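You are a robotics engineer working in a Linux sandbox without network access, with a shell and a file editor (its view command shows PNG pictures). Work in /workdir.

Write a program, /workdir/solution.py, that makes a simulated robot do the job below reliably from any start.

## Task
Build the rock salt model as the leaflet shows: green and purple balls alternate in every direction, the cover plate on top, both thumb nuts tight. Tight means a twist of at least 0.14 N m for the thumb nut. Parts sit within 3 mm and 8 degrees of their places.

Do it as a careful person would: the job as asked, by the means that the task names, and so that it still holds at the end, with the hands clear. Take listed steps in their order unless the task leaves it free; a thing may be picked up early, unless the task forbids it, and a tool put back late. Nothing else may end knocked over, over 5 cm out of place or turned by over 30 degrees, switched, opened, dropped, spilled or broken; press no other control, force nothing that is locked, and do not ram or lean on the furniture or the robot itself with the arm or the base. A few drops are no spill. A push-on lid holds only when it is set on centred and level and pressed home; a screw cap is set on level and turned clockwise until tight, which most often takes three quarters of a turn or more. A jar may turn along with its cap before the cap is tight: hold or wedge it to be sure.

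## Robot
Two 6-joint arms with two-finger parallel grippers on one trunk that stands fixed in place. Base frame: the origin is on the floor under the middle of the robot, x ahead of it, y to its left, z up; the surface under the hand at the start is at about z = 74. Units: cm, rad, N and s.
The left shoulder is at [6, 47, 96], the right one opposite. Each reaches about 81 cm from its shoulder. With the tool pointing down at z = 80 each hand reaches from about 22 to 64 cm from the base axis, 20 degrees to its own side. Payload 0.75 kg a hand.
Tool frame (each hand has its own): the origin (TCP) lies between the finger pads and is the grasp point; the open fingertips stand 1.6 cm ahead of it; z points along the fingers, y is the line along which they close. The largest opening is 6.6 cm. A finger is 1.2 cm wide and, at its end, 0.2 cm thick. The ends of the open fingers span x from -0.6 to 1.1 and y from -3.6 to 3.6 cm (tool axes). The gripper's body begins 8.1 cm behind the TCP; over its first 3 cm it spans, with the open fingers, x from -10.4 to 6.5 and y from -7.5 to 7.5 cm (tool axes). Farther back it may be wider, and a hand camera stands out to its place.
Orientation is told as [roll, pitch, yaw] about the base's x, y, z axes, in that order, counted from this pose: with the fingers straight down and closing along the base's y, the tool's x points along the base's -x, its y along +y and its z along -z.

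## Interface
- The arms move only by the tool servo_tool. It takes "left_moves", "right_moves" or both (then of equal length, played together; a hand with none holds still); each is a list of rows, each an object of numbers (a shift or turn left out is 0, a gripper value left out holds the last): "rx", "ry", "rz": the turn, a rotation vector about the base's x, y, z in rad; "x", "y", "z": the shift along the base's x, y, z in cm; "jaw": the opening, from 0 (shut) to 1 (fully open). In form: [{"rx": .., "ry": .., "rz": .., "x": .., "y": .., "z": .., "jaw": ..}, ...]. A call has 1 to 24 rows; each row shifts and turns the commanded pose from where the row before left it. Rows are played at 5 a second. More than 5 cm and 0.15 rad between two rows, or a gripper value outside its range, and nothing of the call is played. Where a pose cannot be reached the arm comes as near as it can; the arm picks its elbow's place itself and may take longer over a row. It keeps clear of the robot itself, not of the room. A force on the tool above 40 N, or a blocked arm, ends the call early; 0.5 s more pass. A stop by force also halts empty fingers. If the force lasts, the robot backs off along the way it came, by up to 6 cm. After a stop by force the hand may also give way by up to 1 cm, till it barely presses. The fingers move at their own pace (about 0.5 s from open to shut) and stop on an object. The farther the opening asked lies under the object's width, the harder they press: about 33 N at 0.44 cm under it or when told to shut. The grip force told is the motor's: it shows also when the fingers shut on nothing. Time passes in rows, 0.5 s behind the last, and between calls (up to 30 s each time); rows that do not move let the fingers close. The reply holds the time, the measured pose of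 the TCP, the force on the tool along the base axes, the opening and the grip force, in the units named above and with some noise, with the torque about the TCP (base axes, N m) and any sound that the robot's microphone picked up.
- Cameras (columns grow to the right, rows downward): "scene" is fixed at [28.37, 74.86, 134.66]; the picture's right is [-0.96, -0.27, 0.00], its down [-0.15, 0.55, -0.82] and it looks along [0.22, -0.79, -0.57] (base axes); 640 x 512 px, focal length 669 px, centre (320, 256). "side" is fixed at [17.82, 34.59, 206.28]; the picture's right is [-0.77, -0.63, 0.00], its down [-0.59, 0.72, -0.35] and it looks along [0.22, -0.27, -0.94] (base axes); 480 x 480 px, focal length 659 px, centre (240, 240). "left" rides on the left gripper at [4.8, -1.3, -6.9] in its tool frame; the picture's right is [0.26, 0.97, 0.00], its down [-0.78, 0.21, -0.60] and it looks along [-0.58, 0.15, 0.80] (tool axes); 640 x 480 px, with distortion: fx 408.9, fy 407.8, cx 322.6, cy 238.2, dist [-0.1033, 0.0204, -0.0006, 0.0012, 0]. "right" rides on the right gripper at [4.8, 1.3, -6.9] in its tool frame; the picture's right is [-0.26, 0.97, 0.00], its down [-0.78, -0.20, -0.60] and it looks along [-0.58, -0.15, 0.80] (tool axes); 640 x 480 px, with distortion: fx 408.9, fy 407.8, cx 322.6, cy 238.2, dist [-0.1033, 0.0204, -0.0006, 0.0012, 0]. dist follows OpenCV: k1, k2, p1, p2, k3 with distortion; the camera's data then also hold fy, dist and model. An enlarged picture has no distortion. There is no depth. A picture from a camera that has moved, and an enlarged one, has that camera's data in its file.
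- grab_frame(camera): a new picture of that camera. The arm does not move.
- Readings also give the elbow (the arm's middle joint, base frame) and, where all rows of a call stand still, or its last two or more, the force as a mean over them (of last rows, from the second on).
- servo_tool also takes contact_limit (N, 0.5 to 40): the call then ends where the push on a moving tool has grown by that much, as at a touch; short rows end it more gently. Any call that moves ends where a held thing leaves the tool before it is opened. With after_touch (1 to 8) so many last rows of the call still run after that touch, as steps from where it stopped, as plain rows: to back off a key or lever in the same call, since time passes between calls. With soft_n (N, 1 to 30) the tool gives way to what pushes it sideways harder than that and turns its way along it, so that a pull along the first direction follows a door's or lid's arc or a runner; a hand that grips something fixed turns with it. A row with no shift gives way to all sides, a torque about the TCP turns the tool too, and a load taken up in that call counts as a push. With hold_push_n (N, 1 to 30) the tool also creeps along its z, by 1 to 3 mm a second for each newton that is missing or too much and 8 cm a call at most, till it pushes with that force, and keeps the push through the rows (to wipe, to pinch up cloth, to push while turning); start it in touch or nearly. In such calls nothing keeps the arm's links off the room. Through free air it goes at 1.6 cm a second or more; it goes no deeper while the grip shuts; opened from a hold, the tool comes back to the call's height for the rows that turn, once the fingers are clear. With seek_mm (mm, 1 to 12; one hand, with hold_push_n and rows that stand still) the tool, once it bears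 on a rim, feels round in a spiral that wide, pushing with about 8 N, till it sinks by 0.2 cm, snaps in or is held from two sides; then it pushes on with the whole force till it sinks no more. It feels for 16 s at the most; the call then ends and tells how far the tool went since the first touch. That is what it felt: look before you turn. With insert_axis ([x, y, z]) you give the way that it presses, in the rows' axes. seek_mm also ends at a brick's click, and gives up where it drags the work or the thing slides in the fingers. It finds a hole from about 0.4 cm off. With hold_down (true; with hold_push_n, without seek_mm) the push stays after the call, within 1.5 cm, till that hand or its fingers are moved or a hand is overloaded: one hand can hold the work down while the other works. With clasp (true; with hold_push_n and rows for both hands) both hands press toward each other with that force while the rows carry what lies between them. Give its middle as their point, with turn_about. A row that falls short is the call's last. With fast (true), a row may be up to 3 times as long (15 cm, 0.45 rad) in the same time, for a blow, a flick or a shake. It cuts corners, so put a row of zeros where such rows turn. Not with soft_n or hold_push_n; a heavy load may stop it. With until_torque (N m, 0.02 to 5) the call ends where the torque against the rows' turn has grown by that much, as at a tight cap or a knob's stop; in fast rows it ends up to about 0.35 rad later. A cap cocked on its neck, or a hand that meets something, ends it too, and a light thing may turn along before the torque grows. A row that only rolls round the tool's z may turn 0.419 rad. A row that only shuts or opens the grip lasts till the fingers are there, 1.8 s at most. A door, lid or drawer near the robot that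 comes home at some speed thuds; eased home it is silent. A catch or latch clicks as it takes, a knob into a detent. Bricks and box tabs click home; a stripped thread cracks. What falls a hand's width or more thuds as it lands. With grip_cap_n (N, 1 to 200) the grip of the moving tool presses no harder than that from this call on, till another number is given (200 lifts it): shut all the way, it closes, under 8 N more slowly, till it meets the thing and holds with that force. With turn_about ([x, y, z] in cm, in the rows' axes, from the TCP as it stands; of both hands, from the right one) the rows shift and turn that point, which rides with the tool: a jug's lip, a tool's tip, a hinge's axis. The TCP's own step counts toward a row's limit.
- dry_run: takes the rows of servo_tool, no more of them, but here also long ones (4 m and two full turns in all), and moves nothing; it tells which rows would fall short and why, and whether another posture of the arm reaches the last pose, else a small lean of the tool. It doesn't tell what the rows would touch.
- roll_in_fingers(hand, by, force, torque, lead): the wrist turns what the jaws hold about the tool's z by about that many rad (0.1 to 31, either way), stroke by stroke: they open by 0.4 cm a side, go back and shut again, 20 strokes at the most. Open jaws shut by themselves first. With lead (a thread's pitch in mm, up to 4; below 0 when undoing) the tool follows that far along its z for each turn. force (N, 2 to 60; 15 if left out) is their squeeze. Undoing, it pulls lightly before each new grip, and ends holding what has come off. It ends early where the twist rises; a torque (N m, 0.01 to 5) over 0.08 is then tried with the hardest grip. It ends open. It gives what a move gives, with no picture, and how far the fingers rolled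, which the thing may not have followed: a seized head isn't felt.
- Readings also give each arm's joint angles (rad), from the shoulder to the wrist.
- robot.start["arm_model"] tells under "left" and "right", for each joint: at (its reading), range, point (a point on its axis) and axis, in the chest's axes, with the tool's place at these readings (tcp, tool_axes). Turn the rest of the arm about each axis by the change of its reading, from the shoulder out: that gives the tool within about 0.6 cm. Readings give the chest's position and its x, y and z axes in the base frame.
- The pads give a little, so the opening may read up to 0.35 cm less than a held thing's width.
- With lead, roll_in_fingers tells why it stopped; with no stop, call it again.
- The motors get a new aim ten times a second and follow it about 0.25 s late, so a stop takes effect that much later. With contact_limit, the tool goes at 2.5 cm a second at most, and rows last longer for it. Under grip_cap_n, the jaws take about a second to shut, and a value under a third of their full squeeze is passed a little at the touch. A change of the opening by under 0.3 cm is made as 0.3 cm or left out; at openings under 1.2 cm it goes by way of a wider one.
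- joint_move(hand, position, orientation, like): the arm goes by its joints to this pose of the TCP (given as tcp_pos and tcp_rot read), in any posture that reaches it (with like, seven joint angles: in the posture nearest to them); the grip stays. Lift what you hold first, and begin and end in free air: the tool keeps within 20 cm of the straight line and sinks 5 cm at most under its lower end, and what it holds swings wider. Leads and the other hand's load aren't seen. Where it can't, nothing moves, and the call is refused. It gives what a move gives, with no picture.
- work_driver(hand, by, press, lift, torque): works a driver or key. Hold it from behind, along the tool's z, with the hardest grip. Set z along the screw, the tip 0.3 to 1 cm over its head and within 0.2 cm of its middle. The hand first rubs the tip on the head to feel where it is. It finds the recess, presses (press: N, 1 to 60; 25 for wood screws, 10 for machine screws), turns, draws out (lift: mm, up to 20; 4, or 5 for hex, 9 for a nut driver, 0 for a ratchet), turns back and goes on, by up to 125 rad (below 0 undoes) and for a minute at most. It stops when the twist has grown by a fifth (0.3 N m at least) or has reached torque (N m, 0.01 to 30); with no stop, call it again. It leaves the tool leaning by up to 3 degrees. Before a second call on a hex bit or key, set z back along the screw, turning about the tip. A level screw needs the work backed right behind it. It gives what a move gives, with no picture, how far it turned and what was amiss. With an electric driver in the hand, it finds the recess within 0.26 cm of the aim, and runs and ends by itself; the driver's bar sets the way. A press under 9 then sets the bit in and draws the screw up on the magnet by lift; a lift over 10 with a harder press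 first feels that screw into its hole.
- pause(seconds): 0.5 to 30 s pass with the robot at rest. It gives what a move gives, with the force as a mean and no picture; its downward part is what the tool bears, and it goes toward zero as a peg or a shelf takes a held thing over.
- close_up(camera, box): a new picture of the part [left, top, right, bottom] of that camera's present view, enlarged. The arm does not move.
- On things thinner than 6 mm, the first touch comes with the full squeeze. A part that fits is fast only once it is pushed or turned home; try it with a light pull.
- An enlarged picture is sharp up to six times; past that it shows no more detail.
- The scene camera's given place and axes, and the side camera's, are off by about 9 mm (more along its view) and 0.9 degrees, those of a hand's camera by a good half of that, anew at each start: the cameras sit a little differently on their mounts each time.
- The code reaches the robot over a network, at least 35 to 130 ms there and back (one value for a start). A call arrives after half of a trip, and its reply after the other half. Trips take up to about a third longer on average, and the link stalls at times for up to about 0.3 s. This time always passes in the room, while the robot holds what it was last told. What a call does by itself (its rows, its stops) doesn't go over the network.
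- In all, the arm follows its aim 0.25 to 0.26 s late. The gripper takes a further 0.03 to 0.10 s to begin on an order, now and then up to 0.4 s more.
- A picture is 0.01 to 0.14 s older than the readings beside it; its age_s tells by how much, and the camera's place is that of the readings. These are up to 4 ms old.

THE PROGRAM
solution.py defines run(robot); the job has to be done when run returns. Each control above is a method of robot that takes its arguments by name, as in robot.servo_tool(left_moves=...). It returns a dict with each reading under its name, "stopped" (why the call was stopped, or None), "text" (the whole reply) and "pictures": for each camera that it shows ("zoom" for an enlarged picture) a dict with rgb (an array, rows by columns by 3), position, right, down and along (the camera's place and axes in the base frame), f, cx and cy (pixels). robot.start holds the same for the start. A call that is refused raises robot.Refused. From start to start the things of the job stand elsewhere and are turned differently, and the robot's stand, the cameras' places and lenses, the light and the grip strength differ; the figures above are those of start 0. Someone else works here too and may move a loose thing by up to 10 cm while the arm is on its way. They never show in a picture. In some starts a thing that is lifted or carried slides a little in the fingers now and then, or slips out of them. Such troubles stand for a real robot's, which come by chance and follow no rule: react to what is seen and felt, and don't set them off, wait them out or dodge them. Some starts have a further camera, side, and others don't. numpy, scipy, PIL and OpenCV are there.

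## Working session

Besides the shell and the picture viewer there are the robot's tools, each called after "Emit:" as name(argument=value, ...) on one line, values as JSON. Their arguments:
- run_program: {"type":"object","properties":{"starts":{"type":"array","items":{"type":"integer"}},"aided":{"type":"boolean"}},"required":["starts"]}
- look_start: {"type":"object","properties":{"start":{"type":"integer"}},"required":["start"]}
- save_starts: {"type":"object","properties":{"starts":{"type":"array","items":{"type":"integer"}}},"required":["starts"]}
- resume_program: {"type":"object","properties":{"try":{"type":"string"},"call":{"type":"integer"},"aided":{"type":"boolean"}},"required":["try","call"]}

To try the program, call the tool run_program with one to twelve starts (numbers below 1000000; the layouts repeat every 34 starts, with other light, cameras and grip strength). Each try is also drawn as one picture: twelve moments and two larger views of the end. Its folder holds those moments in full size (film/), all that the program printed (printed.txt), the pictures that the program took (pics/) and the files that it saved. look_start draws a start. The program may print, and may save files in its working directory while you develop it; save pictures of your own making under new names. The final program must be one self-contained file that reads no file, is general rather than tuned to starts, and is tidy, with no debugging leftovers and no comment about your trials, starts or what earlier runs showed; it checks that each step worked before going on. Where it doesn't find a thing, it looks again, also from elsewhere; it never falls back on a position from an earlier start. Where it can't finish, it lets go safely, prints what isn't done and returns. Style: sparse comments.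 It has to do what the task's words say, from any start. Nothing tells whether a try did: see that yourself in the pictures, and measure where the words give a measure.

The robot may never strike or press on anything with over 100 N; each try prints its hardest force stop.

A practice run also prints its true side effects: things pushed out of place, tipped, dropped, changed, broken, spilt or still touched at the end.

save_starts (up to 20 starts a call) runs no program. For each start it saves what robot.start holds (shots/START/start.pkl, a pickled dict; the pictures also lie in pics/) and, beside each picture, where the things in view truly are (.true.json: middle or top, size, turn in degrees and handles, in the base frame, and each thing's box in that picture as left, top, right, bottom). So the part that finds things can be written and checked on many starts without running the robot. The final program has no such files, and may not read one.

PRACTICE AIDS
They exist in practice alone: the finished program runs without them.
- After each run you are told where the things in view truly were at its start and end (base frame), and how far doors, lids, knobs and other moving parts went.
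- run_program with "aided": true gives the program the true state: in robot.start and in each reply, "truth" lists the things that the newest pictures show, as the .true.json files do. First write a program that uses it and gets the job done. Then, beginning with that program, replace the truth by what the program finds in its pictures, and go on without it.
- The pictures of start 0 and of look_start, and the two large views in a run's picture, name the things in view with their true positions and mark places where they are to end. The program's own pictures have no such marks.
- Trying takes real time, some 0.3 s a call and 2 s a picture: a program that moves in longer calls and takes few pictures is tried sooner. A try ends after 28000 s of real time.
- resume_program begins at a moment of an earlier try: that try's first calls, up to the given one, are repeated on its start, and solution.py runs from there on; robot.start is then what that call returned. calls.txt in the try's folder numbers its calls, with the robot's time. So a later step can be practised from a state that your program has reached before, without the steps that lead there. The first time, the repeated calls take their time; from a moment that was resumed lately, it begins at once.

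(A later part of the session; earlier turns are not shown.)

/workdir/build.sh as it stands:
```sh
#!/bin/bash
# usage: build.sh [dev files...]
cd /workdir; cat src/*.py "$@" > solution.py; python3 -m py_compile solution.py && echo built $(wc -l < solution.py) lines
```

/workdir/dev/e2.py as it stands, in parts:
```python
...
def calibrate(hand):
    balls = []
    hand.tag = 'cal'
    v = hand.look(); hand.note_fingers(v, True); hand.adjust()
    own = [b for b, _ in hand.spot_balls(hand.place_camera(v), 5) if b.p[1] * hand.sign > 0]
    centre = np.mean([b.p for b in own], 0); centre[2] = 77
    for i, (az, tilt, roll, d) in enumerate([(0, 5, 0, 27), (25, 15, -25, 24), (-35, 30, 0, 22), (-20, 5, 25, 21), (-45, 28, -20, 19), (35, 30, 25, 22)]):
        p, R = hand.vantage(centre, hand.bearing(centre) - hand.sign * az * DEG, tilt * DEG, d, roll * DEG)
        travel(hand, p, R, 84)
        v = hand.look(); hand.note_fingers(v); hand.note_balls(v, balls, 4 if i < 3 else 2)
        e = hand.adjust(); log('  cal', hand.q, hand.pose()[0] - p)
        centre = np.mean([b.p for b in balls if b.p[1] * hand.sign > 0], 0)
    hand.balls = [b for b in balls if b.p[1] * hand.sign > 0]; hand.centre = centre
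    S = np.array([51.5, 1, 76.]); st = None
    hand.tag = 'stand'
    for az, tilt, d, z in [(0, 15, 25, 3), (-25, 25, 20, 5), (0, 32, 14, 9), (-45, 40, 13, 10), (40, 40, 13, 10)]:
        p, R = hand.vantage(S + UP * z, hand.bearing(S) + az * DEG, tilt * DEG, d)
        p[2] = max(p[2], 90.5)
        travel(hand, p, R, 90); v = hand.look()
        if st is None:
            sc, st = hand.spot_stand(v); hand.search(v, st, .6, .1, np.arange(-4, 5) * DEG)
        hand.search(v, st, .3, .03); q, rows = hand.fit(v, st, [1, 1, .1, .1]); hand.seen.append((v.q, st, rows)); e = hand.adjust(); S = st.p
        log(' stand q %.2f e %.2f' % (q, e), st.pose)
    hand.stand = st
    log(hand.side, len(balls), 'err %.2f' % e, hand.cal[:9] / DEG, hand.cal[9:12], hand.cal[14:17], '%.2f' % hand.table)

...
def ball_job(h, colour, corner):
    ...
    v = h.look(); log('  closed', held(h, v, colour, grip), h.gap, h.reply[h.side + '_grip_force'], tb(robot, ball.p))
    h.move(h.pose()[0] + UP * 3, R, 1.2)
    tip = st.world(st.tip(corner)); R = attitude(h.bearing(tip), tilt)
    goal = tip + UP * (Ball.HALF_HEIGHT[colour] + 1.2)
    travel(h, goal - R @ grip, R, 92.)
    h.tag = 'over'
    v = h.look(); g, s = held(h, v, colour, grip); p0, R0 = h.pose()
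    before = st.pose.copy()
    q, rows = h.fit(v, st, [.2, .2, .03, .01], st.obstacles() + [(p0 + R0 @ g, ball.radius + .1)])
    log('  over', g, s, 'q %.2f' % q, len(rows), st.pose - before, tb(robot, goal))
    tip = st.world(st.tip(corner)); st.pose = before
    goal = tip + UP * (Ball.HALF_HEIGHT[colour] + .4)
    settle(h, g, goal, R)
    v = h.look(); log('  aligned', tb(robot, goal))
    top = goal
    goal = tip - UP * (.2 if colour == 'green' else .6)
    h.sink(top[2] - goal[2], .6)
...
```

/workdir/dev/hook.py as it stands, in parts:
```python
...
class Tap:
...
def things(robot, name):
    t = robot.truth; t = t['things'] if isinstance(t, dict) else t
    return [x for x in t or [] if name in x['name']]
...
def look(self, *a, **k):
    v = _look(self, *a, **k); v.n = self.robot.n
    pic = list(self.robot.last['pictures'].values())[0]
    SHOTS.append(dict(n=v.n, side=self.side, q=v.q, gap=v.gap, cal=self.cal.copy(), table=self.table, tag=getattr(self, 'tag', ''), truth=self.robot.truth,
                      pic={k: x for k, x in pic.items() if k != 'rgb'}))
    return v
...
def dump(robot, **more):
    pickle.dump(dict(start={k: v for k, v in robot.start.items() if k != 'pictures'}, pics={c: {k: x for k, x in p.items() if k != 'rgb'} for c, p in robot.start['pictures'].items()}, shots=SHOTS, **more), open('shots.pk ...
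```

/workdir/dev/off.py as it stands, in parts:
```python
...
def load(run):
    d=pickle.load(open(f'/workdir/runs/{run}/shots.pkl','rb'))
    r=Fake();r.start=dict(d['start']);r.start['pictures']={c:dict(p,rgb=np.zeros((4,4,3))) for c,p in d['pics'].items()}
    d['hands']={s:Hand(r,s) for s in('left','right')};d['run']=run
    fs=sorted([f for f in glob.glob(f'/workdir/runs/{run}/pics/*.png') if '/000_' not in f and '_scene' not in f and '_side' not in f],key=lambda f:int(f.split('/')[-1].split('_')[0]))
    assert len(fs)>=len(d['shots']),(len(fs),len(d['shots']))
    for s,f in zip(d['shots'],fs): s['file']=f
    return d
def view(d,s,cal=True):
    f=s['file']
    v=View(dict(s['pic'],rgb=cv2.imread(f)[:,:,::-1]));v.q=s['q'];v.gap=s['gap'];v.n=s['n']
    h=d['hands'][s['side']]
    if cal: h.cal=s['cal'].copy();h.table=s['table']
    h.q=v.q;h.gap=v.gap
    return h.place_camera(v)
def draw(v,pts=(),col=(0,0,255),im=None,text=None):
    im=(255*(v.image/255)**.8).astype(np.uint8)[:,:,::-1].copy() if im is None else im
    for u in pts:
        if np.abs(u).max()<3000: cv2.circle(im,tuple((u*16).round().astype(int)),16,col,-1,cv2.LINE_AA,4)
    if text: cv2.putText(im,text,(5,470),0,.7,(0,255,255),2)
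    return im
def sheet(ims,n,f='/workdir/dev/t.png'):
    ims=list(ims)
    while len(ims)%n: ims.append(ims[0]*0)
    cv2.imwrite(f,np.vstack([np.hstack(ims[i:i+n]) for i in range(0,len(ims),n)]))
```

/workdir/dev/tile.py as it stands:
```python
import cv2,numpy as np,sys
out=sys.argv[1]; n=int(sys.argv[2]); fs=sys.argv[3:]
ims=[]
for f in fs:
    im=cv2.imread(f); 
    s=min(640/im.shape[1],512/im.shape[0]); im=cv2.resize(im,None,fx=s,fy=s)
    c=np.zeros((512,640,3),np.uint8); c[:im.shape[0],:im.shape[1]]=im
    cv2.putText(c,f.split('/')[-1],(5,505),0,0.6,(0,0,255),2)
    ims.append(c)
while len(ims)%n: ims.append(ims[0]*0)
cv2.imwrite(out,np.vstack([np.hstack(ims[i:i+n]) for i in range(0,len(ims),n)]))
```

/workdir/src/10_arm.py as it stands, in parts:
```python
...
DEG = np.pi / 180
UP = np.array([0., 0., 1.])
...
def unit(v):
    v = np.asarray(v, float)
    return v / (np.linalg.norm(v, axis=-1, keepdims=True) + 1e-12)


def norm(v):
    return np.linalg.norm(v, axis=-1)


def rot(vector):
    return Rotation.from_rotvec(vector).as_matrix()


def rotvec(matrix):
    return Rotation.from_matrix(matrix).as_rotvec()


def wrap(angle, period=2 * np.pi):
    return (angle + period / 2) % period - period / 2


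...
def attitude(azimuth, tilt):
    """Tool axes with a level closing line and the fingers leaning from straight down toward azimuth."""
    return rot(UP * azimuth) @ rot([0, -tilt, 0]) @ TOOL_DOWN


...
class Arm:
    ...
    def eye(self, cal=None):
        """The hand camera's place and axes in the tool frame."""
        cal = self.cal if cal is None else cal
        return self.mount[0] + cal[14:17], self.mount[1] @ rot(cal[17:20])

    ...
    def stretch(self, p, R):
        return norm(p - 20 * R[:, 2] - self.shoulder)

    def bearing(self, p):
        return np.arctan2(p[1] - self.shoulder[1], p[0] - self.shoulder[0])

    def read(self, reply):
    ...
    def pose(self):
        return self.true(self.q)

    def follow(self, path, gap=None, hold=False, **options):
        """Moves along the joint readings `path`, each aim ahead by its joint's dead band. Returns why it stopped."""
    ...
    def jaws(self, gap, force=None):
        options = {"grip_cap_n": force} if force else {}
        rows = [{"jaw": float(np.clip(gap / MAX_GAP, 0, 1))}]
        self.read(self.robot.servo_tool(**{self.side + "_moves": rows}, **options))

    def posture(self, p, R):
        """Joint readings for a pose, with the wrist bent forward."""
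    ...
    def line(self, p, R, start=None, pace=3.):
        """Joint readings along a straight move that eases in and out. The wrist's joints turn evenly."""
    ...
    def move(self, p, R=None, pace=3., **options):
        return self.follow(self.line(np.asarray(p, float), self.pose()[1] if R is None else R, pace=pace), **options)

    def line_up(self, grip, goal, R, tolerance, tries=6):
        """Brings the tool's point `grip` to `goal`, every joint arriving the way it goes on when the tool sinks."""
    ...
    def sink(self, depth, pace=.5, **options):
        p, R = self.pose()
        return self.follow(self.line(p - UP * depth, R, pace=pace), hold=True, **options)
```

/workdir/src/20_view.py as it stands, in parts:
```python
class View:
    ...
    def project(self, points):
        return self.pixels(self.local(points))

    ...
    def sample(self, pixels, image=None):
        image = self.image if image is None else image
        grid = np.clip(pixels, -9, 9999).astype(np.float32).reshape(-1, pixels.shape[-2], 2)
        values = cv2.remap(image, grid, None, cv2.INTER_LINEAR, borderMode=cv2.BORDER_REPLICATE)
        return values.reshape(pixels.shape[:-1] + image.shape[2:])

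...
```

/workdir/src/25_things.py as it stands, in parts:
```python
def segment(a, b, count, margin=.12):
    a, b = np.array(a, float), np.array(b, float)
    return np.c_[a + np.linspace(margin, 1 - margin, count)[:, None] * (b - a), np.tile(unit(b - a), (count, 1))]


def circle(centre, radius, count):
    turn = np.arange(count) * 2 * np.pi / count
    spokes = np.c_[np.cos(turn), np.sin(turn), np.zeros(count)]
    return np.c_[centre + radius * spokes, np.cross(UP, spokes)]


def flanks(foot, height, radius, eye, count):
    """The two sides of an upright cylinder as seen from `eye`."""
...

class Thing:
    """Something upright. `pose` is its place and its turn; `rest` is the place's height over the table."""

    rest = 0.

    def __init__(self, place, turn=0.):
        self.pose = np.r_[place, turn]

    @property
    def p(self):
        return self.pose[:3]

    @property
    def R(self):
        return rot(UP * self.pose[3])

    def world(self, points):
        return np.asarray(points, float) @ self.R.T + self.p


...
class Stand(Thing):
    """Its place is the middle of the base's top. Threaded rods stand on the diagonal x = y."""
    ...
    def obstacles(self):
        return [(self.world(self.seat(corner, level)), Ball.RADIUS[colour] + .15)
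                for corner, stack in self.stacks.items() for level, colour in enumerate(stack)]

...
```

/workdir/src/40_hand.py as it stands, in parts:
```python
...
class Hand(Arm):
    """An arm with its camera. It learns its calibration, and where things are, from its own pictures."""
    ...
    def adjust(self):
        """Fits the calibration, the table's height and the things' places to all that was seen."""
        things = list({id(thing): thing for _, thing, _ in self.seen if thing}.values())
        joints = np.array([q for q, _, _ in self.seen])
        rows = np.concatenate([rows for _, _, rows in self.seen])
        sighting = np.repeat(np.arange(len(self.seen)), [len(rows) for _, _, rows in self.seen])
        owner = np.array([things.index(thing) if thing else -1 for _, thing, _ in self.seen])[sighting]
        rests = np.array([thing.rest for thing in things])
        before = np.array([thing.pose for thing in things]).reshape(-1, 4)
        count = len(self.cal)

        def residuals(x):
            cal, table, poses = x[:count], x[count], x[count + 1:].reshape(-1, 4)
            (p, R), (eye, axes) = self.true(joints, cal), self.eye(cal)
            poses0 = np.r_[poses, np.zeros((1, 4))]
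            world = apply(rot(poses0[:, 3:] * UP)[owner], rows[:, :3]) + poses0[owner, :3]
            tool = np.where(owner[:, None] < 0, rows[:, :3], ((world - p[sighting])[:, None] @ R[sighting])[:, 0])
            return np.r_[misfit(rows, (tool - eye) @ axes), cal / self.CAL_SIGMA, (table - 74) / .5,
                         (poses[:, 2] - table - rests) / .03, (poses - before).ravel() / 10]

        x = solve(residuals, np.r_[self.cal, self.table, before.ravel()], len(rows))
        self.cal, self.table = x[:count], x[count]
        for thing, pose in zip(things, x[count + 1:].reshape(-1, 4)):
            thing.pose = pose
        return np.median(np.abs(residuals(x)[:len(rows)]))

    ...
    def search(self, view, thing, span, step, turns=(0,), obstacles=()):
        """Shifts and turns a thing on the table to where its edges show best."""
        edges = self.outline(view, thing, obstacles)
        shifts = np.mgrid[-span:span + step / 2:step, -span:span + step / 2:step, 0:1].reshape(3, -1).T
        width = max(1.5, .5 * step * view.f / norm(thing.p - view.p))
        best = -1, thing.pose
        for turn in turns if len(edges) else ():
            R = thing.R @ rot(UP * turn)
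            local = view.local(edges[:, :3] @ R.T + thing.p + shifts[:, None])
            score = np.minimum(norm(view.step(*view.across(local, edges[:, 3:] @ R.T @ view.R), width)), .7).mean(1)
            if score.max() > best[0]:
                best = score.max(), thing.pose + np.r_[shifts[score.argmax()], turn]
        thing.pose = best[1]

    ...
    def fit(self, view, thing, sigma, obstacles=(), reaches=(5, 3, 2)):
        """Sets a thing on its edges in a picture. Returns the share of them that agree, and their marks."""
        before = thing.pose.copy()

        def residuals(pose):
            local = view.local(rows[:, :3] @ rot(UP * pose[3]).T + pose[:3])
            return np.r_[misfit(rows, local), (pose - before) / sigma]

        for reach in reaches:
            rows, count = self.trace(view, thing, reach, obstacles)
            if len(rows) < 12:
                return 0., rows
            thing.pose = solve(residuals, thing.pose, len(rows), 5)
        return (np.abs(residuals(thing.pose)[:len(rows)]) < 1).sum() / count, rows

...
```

View /workdir/dev/t.png

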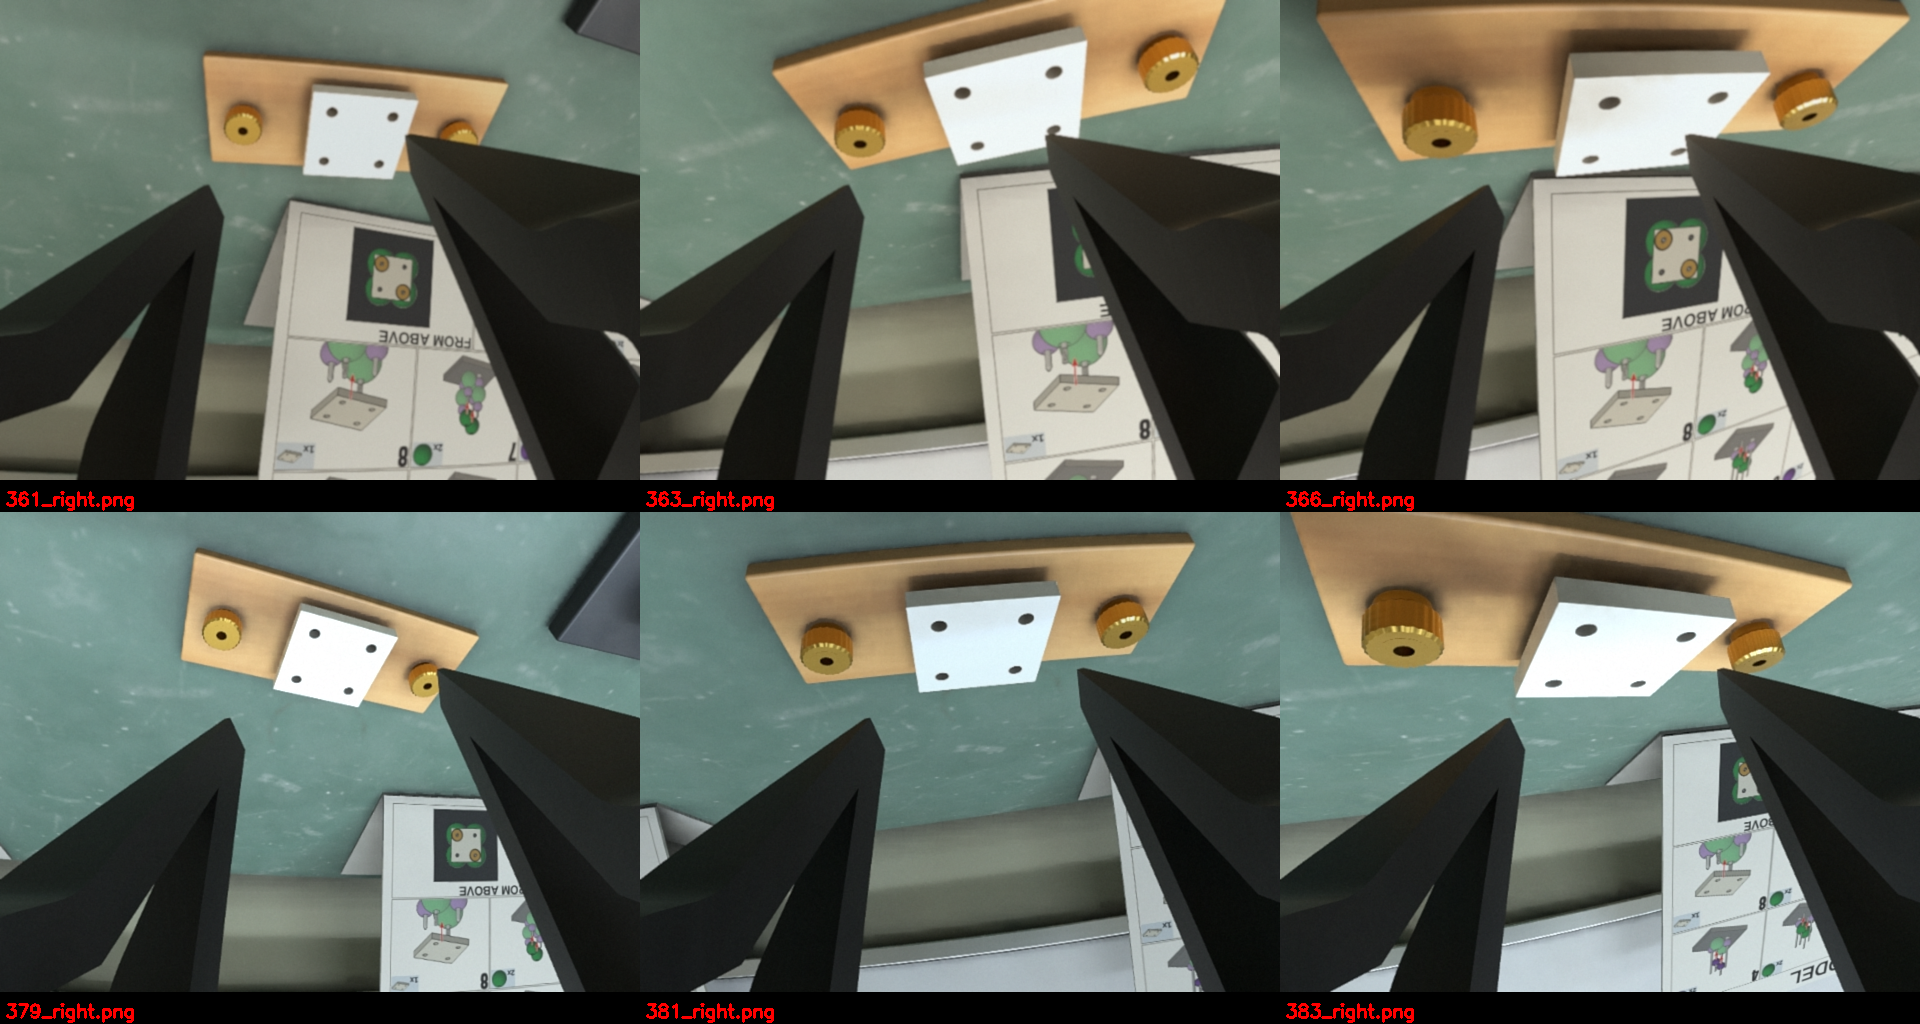

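```bash
cd /workdir; python3 - <<'E'
s=open('src/25_things.py').read()
s=s.replace('''    """Something upright. `pose` is its place and its turn; `rest` is the place's height over the table."""''','''    """`pose` is its place, its turn and its lean; `rest` is the place's height over the table at the start."""''')
s=s.replace('''        self.pose = np.r_[place, turn]
''','''        self.pose = np.r_[place, turn, 0, 0]
''')
s=s.replace('''        return rot(UP * self.pose[3])

    def world''','''        return axes_of(self.pose)

    def put(self, p, R):
        lean = np.cross(UP, R[:, 2])
        lean = unit(lean) * np.arctan2(norm(lean), R[2, 2])
        self.pose = np.r_[p, rotvec(rot(-lean) @ R)[2], lean[:2]]

    def world''')
s=s.replace('''class Thing:''','''def axes_of(pose):
    return rot(np.r_[pose[4:], 0]) @ rot(UP * pose[3])


class Thing:''')
s+='''

class Plate(Thing):
    """Its place is the middle of its top."""

    rest = 2.4
    HALF, THICK, HOLE = 2.8, .8, .3
    HOLES = np.array([np.r_[corner, 0] for corner in Stand.CORNERS]) * Stand.PITCH / 2

    def edges(self, eye):
        square = self.HALF * np.array([[1, 1, 0], [-1, 1, 0], [-1, -1, 0], [1, -1, 0]])
        edges = [circle(hole, self.HOLE, 12) for hole in self.HOLES]
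        for a, b in zip(square, np.roll(square, -1, 0)):
            edges.append(segment(a, b, 12))
            if unit(eye - a) @ unit(a + b) > .15:
                edges.append(segment(a - UP * self.THICK, b - UP * self.THICK, 8))
        return np.concatenate(edges)


class Nut(Thing):
    """Its place is the middle of its top."""

    rest = 2.2
    RADIUS, HEIGHT, BAND, CHAMFER, HOLE = 1.03, 1.4, 1., .08, .275

    def edges(self, eye):
        top = circle(np.zeros(3), self.RADIUS - self.CHAMFER, 32)
        low = circle(-UP * self.BAND, self.RADIUS, 32)
        toward = unit(eye[:2])
        return np.r_[circle(np.zeros(3), self.HOLE, 20), top[unit(top[:, :2]) @ toward < -.3],
                     low[unit(low[:, :2]) @ toward > .35],
                     flanks(-UP * self.BAND, self.BAND - self.CHAMFER, self.RADIUS, eye, 6)]
'''
open('src/25_things.py','w').write(s)
s=open('src/40_hand.py').read()
s=s.replace("before = np.array([thing.pose for thing in things]).reshape(-1, 4)","before = np.array([thing.pose[:4] for thing in things]).reshape(-1, 4)")
s=s.replace("            thing.pose = pose\n","            thing.pose[:4] = pose\n")
s=s.replace("thing.pose + np.r_[shifts[score.argmax()], turn]","thing.pose + np.r_[shifts[score.argmax()], turn, 0, 0]")
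s=s.replace("rot(UP * pose[3]).T + pose[:3])","axes_of(pose).T + pose[:3])")
s=s.replace("        before = thing.pose.copy()\n","        before, sigma = thing.pose.copy(), np.repeat(sigma, [2, 1, 1, 2])\n")
open('src/40_hand.py','w').write(s)
s=open('dev/e2.py').read()
s=s.replace("[1, 1, .1, .1]","[1, .1, .1, 1e-4]").replace("[.2, .2, .03, .01]","[.2, .03, .01, 1e-4]")
open('dev/e2.py','w').write(s)
E
cat > dev/p1.py <<'E'
from off import *
def T(s,name): 
    t=s['truth']; t=t['things'] if isinstance(t,dict) else t
    return [x for x in t if name in x['name']]
ims=[]
for run,off in [('017_start7',(-1.6,1.4)),('017_start9',None)]:
    d=load(run)
    for s in [s for s in d['shots'] if s['tag']=='parts']:
        v=view(d,s); h=d['hands']['right']
        P=T(s,'plate')[0]
        pl=Plate(np.r_[P['centre'][:2],h.table+2.4],P['yaw']*DEG)
        h.search(v,pl,3,.15,np.arange(-2,3)*DEG); h.search(v,pl,.3,.03)
        q,rows=h.fit(v,pl,[.5,.5,.1,.1]); print(run,'plate %.2f'%q,pl.pose,pl.p-P['centre'],h.table)
        im=draw(v,v.project(pl.world(rows[:,:3])))
        for N in T(s,'nut'):
            n=Nut(np.array(N['centre'])+pl.p-P['centre']-UP*.2)
            h.search(v,n,.6,.03)
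            q,rows=h.fit(v,n,[.5,.3,1e-3,1e-4],reaches=(3,2,2)); print('   nut %.2f'%q,n.pose[:3]-N['centre'])
            im=draw(v,v.project(n.world(rows[:,:3])),(255,0,0),im)
            u=v.project(n.world([[.6,0,0],[0,0,0],[1.03,0,-.5],[-1.03,0,-.5],[2,0,-1.4]])); print(v.sample(u).round())
        ims.append(im[:240])
sheet([cv2.resize(i,None,fx=1.5,fy=1.5) for i in ims],2)
E
cd dev; python3 p1.py | grep -v "^ \[\|^\[\[" ; python3 p1.py | sed -n 2,13p
```

```text
017_start7 plate 1.00 [ 64.35 -12.64  76.45  -1.45   0.     0.  ] [-1.35  1.56  0.45] 73.89300608692174
   nut 0.72 [-1.33  1.66  0.26]
   nut 0.90 [-1.17  1.63  0.69]
017_start7 plate 1.00 [ 64.47 -12.61  76.39  -1.45   0.    -0.  ] [-1.23  1.59  0.39] 73.89300608692174
   nut 0.98 [-1.17  1.65  0.57]
   nut 0.95 [-1.    1.58  0.6 ]
017_start7 plate 1.00 [ 64.5  -12.66  76.33  -1.45  -0.    -0.  ] [-1.2   1.54  0.33] 73.89300608692174
   nut 0.70 [-0.95  1.9  -0.08]
   nut 0.52 [-0.93  1.7  -0.12]
017_start9 plate 0.93 [ 60.99 -17.52  76.59  -1.68   0.     0.  ] [-0.31  0.48  0.59] 74.15002697613492
   nut 1.00 [-0.03  0.75  0.53]
   nut 0.88 [-0.15  0.49  0.74]
017_start9 plate 1.00 [ 61.01 -17.51  76.57  -1.68   0.     0.  ] [-0.29  0.49  0.57] 74.15002697613492
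   nut 0.93 [-0.1   0.67  0.74]
   nut 0.98 [-0.14  0.47  0.78]
017_start9 plate 1.00 [ 60.98 -17.49  76.57  -1.68   0.     0.  ] [-0.32  0.51  0.57] 74.15002697613492
   nut 0.71 [-0.14  0.77  0.32]
   nut 0.42 [-0.42  0.55  0.31]
   nut 0.72 [-1.33  1.66  0.26]
[[ 42.  40.  31.]
 [ 94.  77.  38.]
 [ 42.  40.  31.]
 [144.  89.  37.]
 [ 41.  39.  31.]]
   nut 0.90 [-1.17  1.63  0.69]
[[185. 147.  65.]
 [ 42.  20.   2.]
 [185. 147.  66.]
 [142.  82.  21.]
 [193. 155.  89.]]
```

View /workdir/dev/t.png

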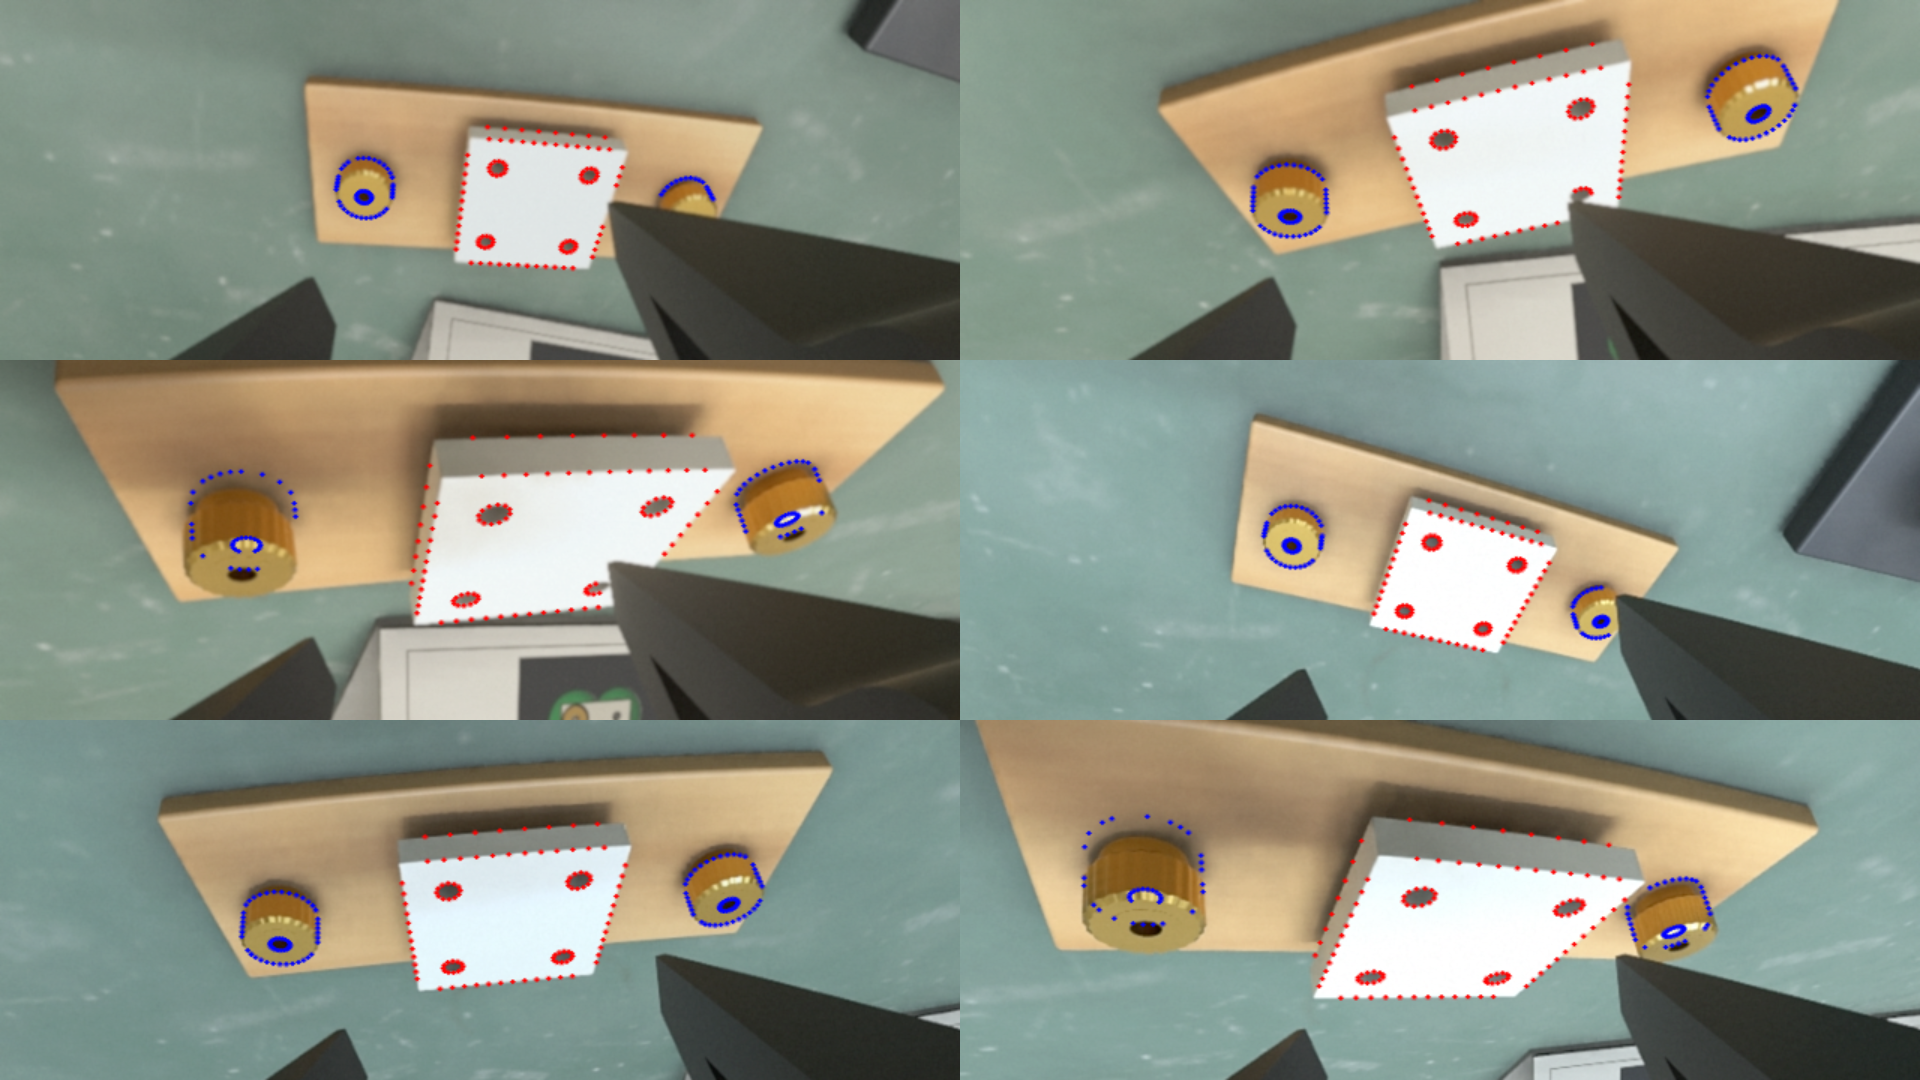

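```bash
cd /workdir; cat > dev/state.py <<'E'
import sys,pickle,numpy as np,re
run=sys.argv[1]
d=pickle.load(open(f'runs/{run}/shots.pkl','rb'))
out='STATE = {\n'
log=open(f'runs/{run}/log.txt').read().split('\n')
st=[l for l in log if l.startswith(' stand q')]
for i,side in enumerate(('left','right')):
    s=[s for s in d['shots'] if s['side']==side][-1]
    pose=[float(x) for x in re.search(r'\[(.*)\]',st[4+5*i]).group(1).split()][:4]
    out+=f" {side!r}: dict(cal={s['cal'].tolist()}, table={float(s['table'])}, stand={pose}),\n"
out+='}\nSTART = '+repr({k:(v.tolist() if isinstance(v,np.ndarray) else v) for k,v in d['start'].items() if k not in('truth','text')})+'\n'
out+='PICS = '+repr({c:{k:(v.tolist() if isinstance(v,np.ndarray) else v) for k,v in p.items()} for c,p in d['pics'].items() if c in('left','right')})+'\n'
open(f'dev/st_{run}.py','w').write('\n\n'+out)
E
python3 dev/state.py 017_start7; python3 dev/state.py 017_start9; wc -c dev/st_*; 
cat > dev/res.py <<'E'


def resume(robot):
    now = robot.start
    robot.start = dict(START, pictures={c: dict(p, rgb=np.zeros((4, 4, 3))) for c, p in PICS.items()})
    hands = {}
    for side in ('left', 'right'):
        h = hands[side] = Hand(robot, side); s = STATE[side]
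        h.cal = np.array(s['cal']); h.table = s['table']; h.stand = Stand(s['stand'][:3], s['stand'][3])
        for c in Stand.CORNERS: h.stand.stacks[c] = ['green', 'purple', 'green'] if c[0] == c[1] else ['purple', 'green', 'purple']
    r = robot.pause(seconds=.5)
    for h in hands.values(): h.read(r)
    return hands

def travel(hand, p, R, safe=92., **kw):
    p0, R0 = hand.pose(); path = []
    q = hand.q
    if p0[2] < safe - 1:
        path += hand.line(np.r_[p0[:2], safe], R0, q); q = path[-1]
    path += hand.line(np.r_[p[:2], max(p[2], safe)], R, q, 4.5); q = path[-1]
    if p[2] < safe: path += hand.line(p, R, q)
    hand.follow(path, **kw)

def tt(robot, name, p=None):
    ts = things(robot, name)
    if not ts: return None
    t = ts[0] if p is None else min(ts, key=lambda t: norm(t['centre'] - p))
    return t['centre'], t['yaw'], t['tilt']
TIP = np.array([.815, 0, 1.555])
E
cat > dev/e5.py <<'E'

def pick(h, thing, az, tilt, depth, gap, force, name):
    robot = h.robot
    R = attitude(az, tilt); goal = lambda up: thing.p + UP * (up - depth)
    log('pick', name, az / DEG, tilt / DEG, h.posture(goal(0) - R @ TIP, R), h.stretch(goal(0) - R @ TIP, R))
    travel(h, goal(4) - R @ TIP, R, 91 if h.pose()[0][2] > 86 else 82, gap=gap)
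    h.tag = name + 'hover'; v = h.look(); b = thing.pose.copy()
    h.search(v, thing, .3, .03); q, rows = h.fit(v, thing, [.3, .1, .03, 1e-4]); log(' hover q %.2f' % q, thing.pose - b)
    h.move(goal(2) - R @ TIP, R, 1.5)
    log(' lined', h.line_up(TIP, goal(2), R, .1)); h.sink(2, .7); p0, R0 = h.pose(); log(' sunk', p0 + R0 @ TIP - goal(0))
    h.tag = name + 'grasp'; v = h.look(); b = thing.pose.copy()
    q, rows = h.fit(v, thing, [.3, .1, .03, 1e-4]); log(' before q %.2f' % q, thing.pose - b, tt(robot, name, thing.p))
    h.jaws(0, force); v = h.look(); b = thing.pose.copy()
    h.search(v, thing, .3, .02); q, rows = h.fit(v, thing, [.3, .1, .03, .05]); log(' closed q %.2f' % q, h.gap, thing.pose - b, tt(robot, name, thing.p))
    p0, R0 = h.pose(); rel = R0.T @ (thing.p - p0), R0.T @ thing.R
    h.move(p0 + UP * 4, R, 1.2)
    return rel

def in_hand(h, v, thing, rel, name):
    p0, R0 = h.pose(); thing.put(p0 + R0 @ rel[0], R0 @ rel[1]); b = thing.pose.copy()
    q, rows = h.fit(v, thing, [.1, .1, .02 if name == 'plate' else 1e-4, .05]); log(' held q %.2f' % q, thing.pose - b, thing.pose[3:] / DEG, tt(h.robot, name, thing.p))
    return R0.T @ (thing.p - p0), R0.T @ thing.R

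def place_plate(h):
    robot = h.robot; st = h.stand
    v = h.look(); P = things(robot, 'plate')[0]
    pl = Plate(np.r_[P['centre'][:2], h.table + 2.4], wrap(P['yaw'] * DEG, np.pi / 2))
    h.search(v, pl, 3, .15, np.arange(-2, 3) * DEG); h.search(v, pl, .3, .03); h.fit(v, pl, [.5, .5, .1, 1e-4])
    h.offset = (pl.p - P['centre']) - UP * .4; h.nuts = [Nut(t['centre'] + h.offset + UP * .7) for t in things(robot, 'nut')]
    tilt = 43 * DEG
    rel = pick(h, pl, pl.pose[3], tilt, .95, 6.6, 20, 'plate')
    Rd = st.R; R = Rd @ rel[1].T
    goal = st.world([0, 0, Stand.THREAD_TIP + .8])
    log('stretch', h.stretch(goal - R @ rel[0], R), h.posture(goal - R @ rel[0], R))
    travel(h, goal + UP * 3 - R @ rel[0], R, 93)
    h.tag = 'plateover'; v = h.look(); rel = in_hand(h, v, pl, rel, 'plate')
    cover = [(pl.world([x, y, -.4]), .8) for x in np.linspace(-2.4, 2.4, 6) for y in np.linspace(-2.4, 2.4, 6)]
    b = st.pose.copy(); q, rows = h.fit(v, st, [.2, .03, .01, 1e-4], st.obstacles() + cover); log(' stand q %.2f' % q, len(rows), st.pose - b)
    R = st.R @ rel[1].T; goal = st.world([0, 0, Stand.THREAD_TIP + .8])
    h.move(goal + UP * .6 - R @ rel[0], R, 1.)
    log(' lined', h.line_up(rel[0], goal + UP * .6, R, .06, 10))
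    v = h.look(); rel = in_hand(h, v, pl, rel, 'plate')
    for d in (1., .7, .7):
        h.sink(d, .4); v = h.look(); rel = in_hand(h, v, pl, rel, 'plate'); log('  ', pl.p - st.p, h.force)
    h.jaws(6.6); h.tag = 'plateout'; v = h.look(); rel = in_hand(h, v, pl, rel, 'plate')
    h.move(h.pose()[0] + UP * 4 - R[:, 2], R)
    v = h.look(); h.search(v, pl, .3, .03); q, rows = h.fit(v, pl, [.3, .5, .03, .05]); log('plate q %.2f' % q, pl.p - st.p, pl.pose[3:] / DEG, tt(robot, 'plate'))
    return pl

def run(robot):
    robot = Tap(robot)
    try:
        h = resume(robot)['right']; st = h.stand
        pl = place_plate(h)
        log('after plate', robot.n)
        nut = h.nuts[0]; tilt = 43 * DEG
        rel = pick(h, nut, h.bearing(nut.p), tilt, 1.05, 3.6, 20, 'nut')
        tip = st.world(st.tip((-1, -1))); R = attitude(h.bearing(tip) + 40 * DEG, tilt); goal = tip + UP * 1.4
        travel(h, goal + UP * 2 - R @ rel[0], R, 93)
        h.tag = 'nutover'; v = h.look(); rel = in_hand(h, v, nut, rel, 'nut')
        b = pl.pose.copy(); q, rows = h.fit(v, pl, [.2, .1, .01, .01], [(nut.p - UP * .7, 1.3)]); log('plate q %.2f' % q, pl.pose - b)
        h.move(goal + UP * .5 - R @ rel[0], R, 1.)
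        log(' lined', h.line_up(rel[0], goal + UP * .5, R, .06, 10))
        v = h.look(); rel = in_hand(h, v, nut, rel, 'nut'); log('lined at', robot.n)
        for d in (.5, .3, .3):
            h.sink(d, .3); v = h.look(); rel = in_hand(h, v, nut, rel, 'nut'); log('  ', nut.p - goal, h.force)
        h.jaws(3.4); v = h.look(); rel = in_hand(h, v, nut, rel, 'nut'); log('  ', nut.p - goal, h.force)
        log('STATE2', st.pose.tolist(), pl.pose.tolist(), nut.pose.tolist(), h.drag.tolist())
    finally: dump(robot)
    print(robot.n, robot.time)
E
./build.sh dev/hook.py dev/st_017_start7.py dev/res.py dev/e5.py
```

```text
3955 dev/st_017_start7.py
3956 dev/st_017_start9.py
7911 total
built 863 lines
```

Emit:
resume_program(try="017_start7", call=324, aided=true)

```text
start 7: the program ran to its end; ended at 506 s after 53 calls; force stops 0; side effects: none; picture: runs/018_start7/film.png
truly, at the start (base frame, cm): sodium ball middle [50.5, -18.2, 76.3], turned -76.0 degrees; sodium ball middle [45.9, -25.5, 76.3], turned -76.0 degrees; chloride ball middle [51.9, -24.0, 77.2], turned -76.0 degrees; chloride ball middle [49.0, -12.4, 77.2], turned -76.0 degrees; sodium ball middle [43.0, -13.9, 76.3], turned -76.0 degrees; sodium ball middle [55.6, 18.2, 76.3], turned -55.0 degrees; chloride ball middle [44.5, -19.7, 77.2], turned -76.0 degrees; chloride ball middle [52.2, 23.1, 77.2], turned -55.0 degrees; sodium ball middle [50.6, 14.7, 76.3], turned -55.0 degrees; sodium ball middle [47.1, 19.5, 76.3], turned -55.0 degrees; chloride ball middle [48.7, 28.0, 77.2], turned -55.0 degrees; chloride ball middle [43.6, 24.4, 77.2], turned -55.0 degrees; cover plate middle [65.7, -14.2, 76.0], turned -84.0 degrees; thumb nut middle [65.0, -7.8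, 75.5], turned 96.0 degrees; thumb nut middle [66.4, -20.6, 75.5], turned 96.0 degrees; peg board middle [49.6, 21.3, 75.1], turned -55.0 degrees
truly, at the end (base frame, cm): sodium ball middle [53.1, -0.6, 83.9], turned -30.0 degrees; sodium ball middle [53.2, -0.6, 77.8], turned -23.0 degrees; chloride ball middle [53.2, -0.6, 80.8], turned -29.0 degrees; chloride ball middle [49.9, -0.6, 83.9], turned -28.0 degrees; sodium ball middle [49.8, -0.6, 80.9], turned -31.0 degrees; sodium ball middle [49.9, 2.7, 83.9], turned -102.0 degrees; chloride ball middle [49.8, -0.7, 77.8], turned -26.0 degrees; chloride ball middle [53.2, 2.7, 83.9], turned -99.0 degrees; sodium ball middle [53.2, 2.7, 80.9], turned -98.0 degrees; sodium ball middle [49.8, 2.7, 77.8], turned -103.0 degrees; chloride ball middle [49.8, 2.7, 80.8], turned -101.0 degrees; chloride ball middle [53.2, 2.7, 77.8], turned -99.0 degrees; cover plate middle [51.5, 1.0, 86.3], turned -90.0 degrees; thumb nut middle [49.8, -0.7, 87.9], turned 147.0 degrees; thumb nut middle [66.4, -20.6, 75.5], turned 96.0 degrees; lattice stand middle [51.5, 1.0, 80.9], turned -90.0 degrees
53 505.6
```

```bash
cd /workdir; cat runs/018_start7/log.txt | cut -c1-400; ls runs/018_start7/pics/*.png | sort -t/ -k4 -n | tail -22 | xargs -n1 basename | tr '\n' ' '; tail -3 runs/018_start7/calls.txt
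```

```text
pick plate 7.115202158297974 43.0 [ 0.63  1.04  1.04 -0.83  0.47  1.15] 55.28271802720188
 hover q 1.00 [-0.03  0.03  0.09 -0.    0.   -0.  ]
 lined [0.08 0.05 0.06]
 sunk [-0.01  0.11  0.11]
 before q 0.95 [ 0.02 -0.01 -0.01  0.   -0.   -0.  ] ([65.7, -14.2, 76.0], -84.0, 0)
 closed q 1.00 5.5 [ 0.02  0.1   0.02  0.    0.01 -0.  ] ([65.7, -14.1, 76.0], -83.0, 0)
stretch 58.12991003037251 [ 1.03  0.96  0.77 -0.78  1.05  1.33]
 held q 1.00 [ 0. -0. -0.  0. -0. -0.] [ 0.38 -0.58 -0.98] ([52.0, 1.2, 91.4], -90.0, 1)
 stand q 0.00 0 [0. 0. 0. 0. 0. 0.]
 lined [0.02 0.02 0.1 ]
 held q 0.96 [-0.01 -0.    0.   -0.    0.    0.  ] [ 0.38 -0.13 -0.21] ([51.5, 1.1, 88.8], -90.0, 0)
 held q 0.95 [-0.  0.  0.  0.  0. -0.] [ 0.35 -0.14 -0.35] ([51.5, 1.0, 87.8], -90.0, 0)
   [-0.09 -0.01 12.55] [1.2 1.  2.9]
 held q 0.90 [ 0.03  0.   -0.01 -0.    0.   -0.  ] [ 0.29 -0.25 -0.47] ([51.5, 1.0, 86.9], -90.0, 0)
   [-0.05 -0.06 11.65] [2.3 2.6 3.1]
 held q 0.88 [-0.01  0.    0.   -0.   -0.    0.  ] [ 0.56 -0.16 -0.45] ([51.4, 1.0, 86.3], -90.0, 0)
   [-0.07 -0.01 11.04] [1.5 2.3 3.3]
 held q 0.27 [-0.04 -0.07  0.03  0.02  0.02 -0.03] [ 1.39  0.73 -2.13] ([51.4, 1.0, 86.3], -90.0, 0)
plate q 0.87 [-0.12 -0.01 11.07] [0.59 0.13 0.12] ([51.4, 1.0, 86.3], -90.0, 0)
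after plate 31
pick nut 35.21389112051584 43.0 [ 0.61  1.1   0.92 -0.08  0.34  0.08] 56.748904442354785
 hover q 0.75 [-0.15  0.02  0.04  0.   -0.    0.  ]
 lined [ 0.05 -0.07 -0.06]
 sunk [-0.05 -0.13 -0.01]
 before q 0.67 [ 0.01 -0.04  0.01  0.   -0.    0.  ] ([65.0, -7.8, 75.5], 96.0, 0)
 closed q 0.93 1.99 [ 0.2   0.17 -0.06 -0.   -0.01  0.01] ([64.9, -7.8, 75.5], 97.0, 0)
 held q 0.29 [-0.08  0.   -0.06  0.   -0.16  0.09] [53.35 -8.57  5.81] ([50.3, -0.7, 91.0], 148.0, 3)
plate q 0.88 [ 0.07 -0.08 -0.    0.01  0.   -0.  ]
 lined [ 0.01  0.03 -0.02]
 held q 0.63 [-0.04  0.03 -0.01  0.   -0.12 -0.03] [ 53.   -17.     2.88] ([49.8, -0.8, 88.6], 147.0, 1)
lined at 45
 held q 0.64 [ 0.01 -0.01  0.    0.   -0.01 -0.02] [ 53.   -17.57   1.41] ([49.8, -0.7, 88.2], 147.0, 1)
   [-0.14 -0.01  0.11] [0.7 1.3 3.8]
 held q 0.64 [ 0.03 -0.03  0.02 -0.    0.01  0.02] [ 52.9 -17.    2.3] ([49.8, -0.7, 88.0], 147.0, 2)
   [-0.05  0.01 -0.1 ] [1.5 1.2 3.5]
 held q 0.66 [-0.02 -0.02 -0.04 -0.   -0.    0.01] [ 52.82 -16.91   3.06] ([49.8, -0.7, 87.9], 147.0, 0)
   [-0.09  0.02 -0.22] [ 0.5 -1.1  5.8]
 held q 0.47 [ 0.05 -0.05  0.1   0.    0.04  0.04] [ 53.1  -14.84   5.49] ([49.8, -0.7, 87.9], 147.0, 0)
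   [-0.1  -0.06 -0.54] [-1.1 -0.4  2.4]
STATE2 [49.89, 2.43, 75.6, 0.01, 0.0, 0.0] [49.83769903424251, 2.340157471933608, 86.67084829552614, 0.015785251930448926, 0.005271947143049593, -0.0020353150052310484] [48.13123089538287, 0.6743683437474622, 88.5131883391258, 0.9267989114948891, -0.25896259515613257, 0.09575823656586628] [0.0035, 0.012, 0.007, 0.002, -0.002, -0.005]
367_right.png 369_right.png 371_right.png 376_right.png 378_right.png 381_right.png 389_right.png 391_right.png 393_right.png 395_right.png 397_right.png 399_right.png 401_right.png 405_right.png 407_right.png 411_right.png 414_right.png 416_right.png 418_right.png 420_right.png 422_right.png 375 504.8 s grab_frame
376 505.6 s servo_tool
377 505.6 s grab_frame
```

```bash
cd /workdir; python3 dev/tile.py dev/t.png 3 runs/018_start7/pics/{378,381,395,411,414,422}_right.png
```

```text
(no output)
```

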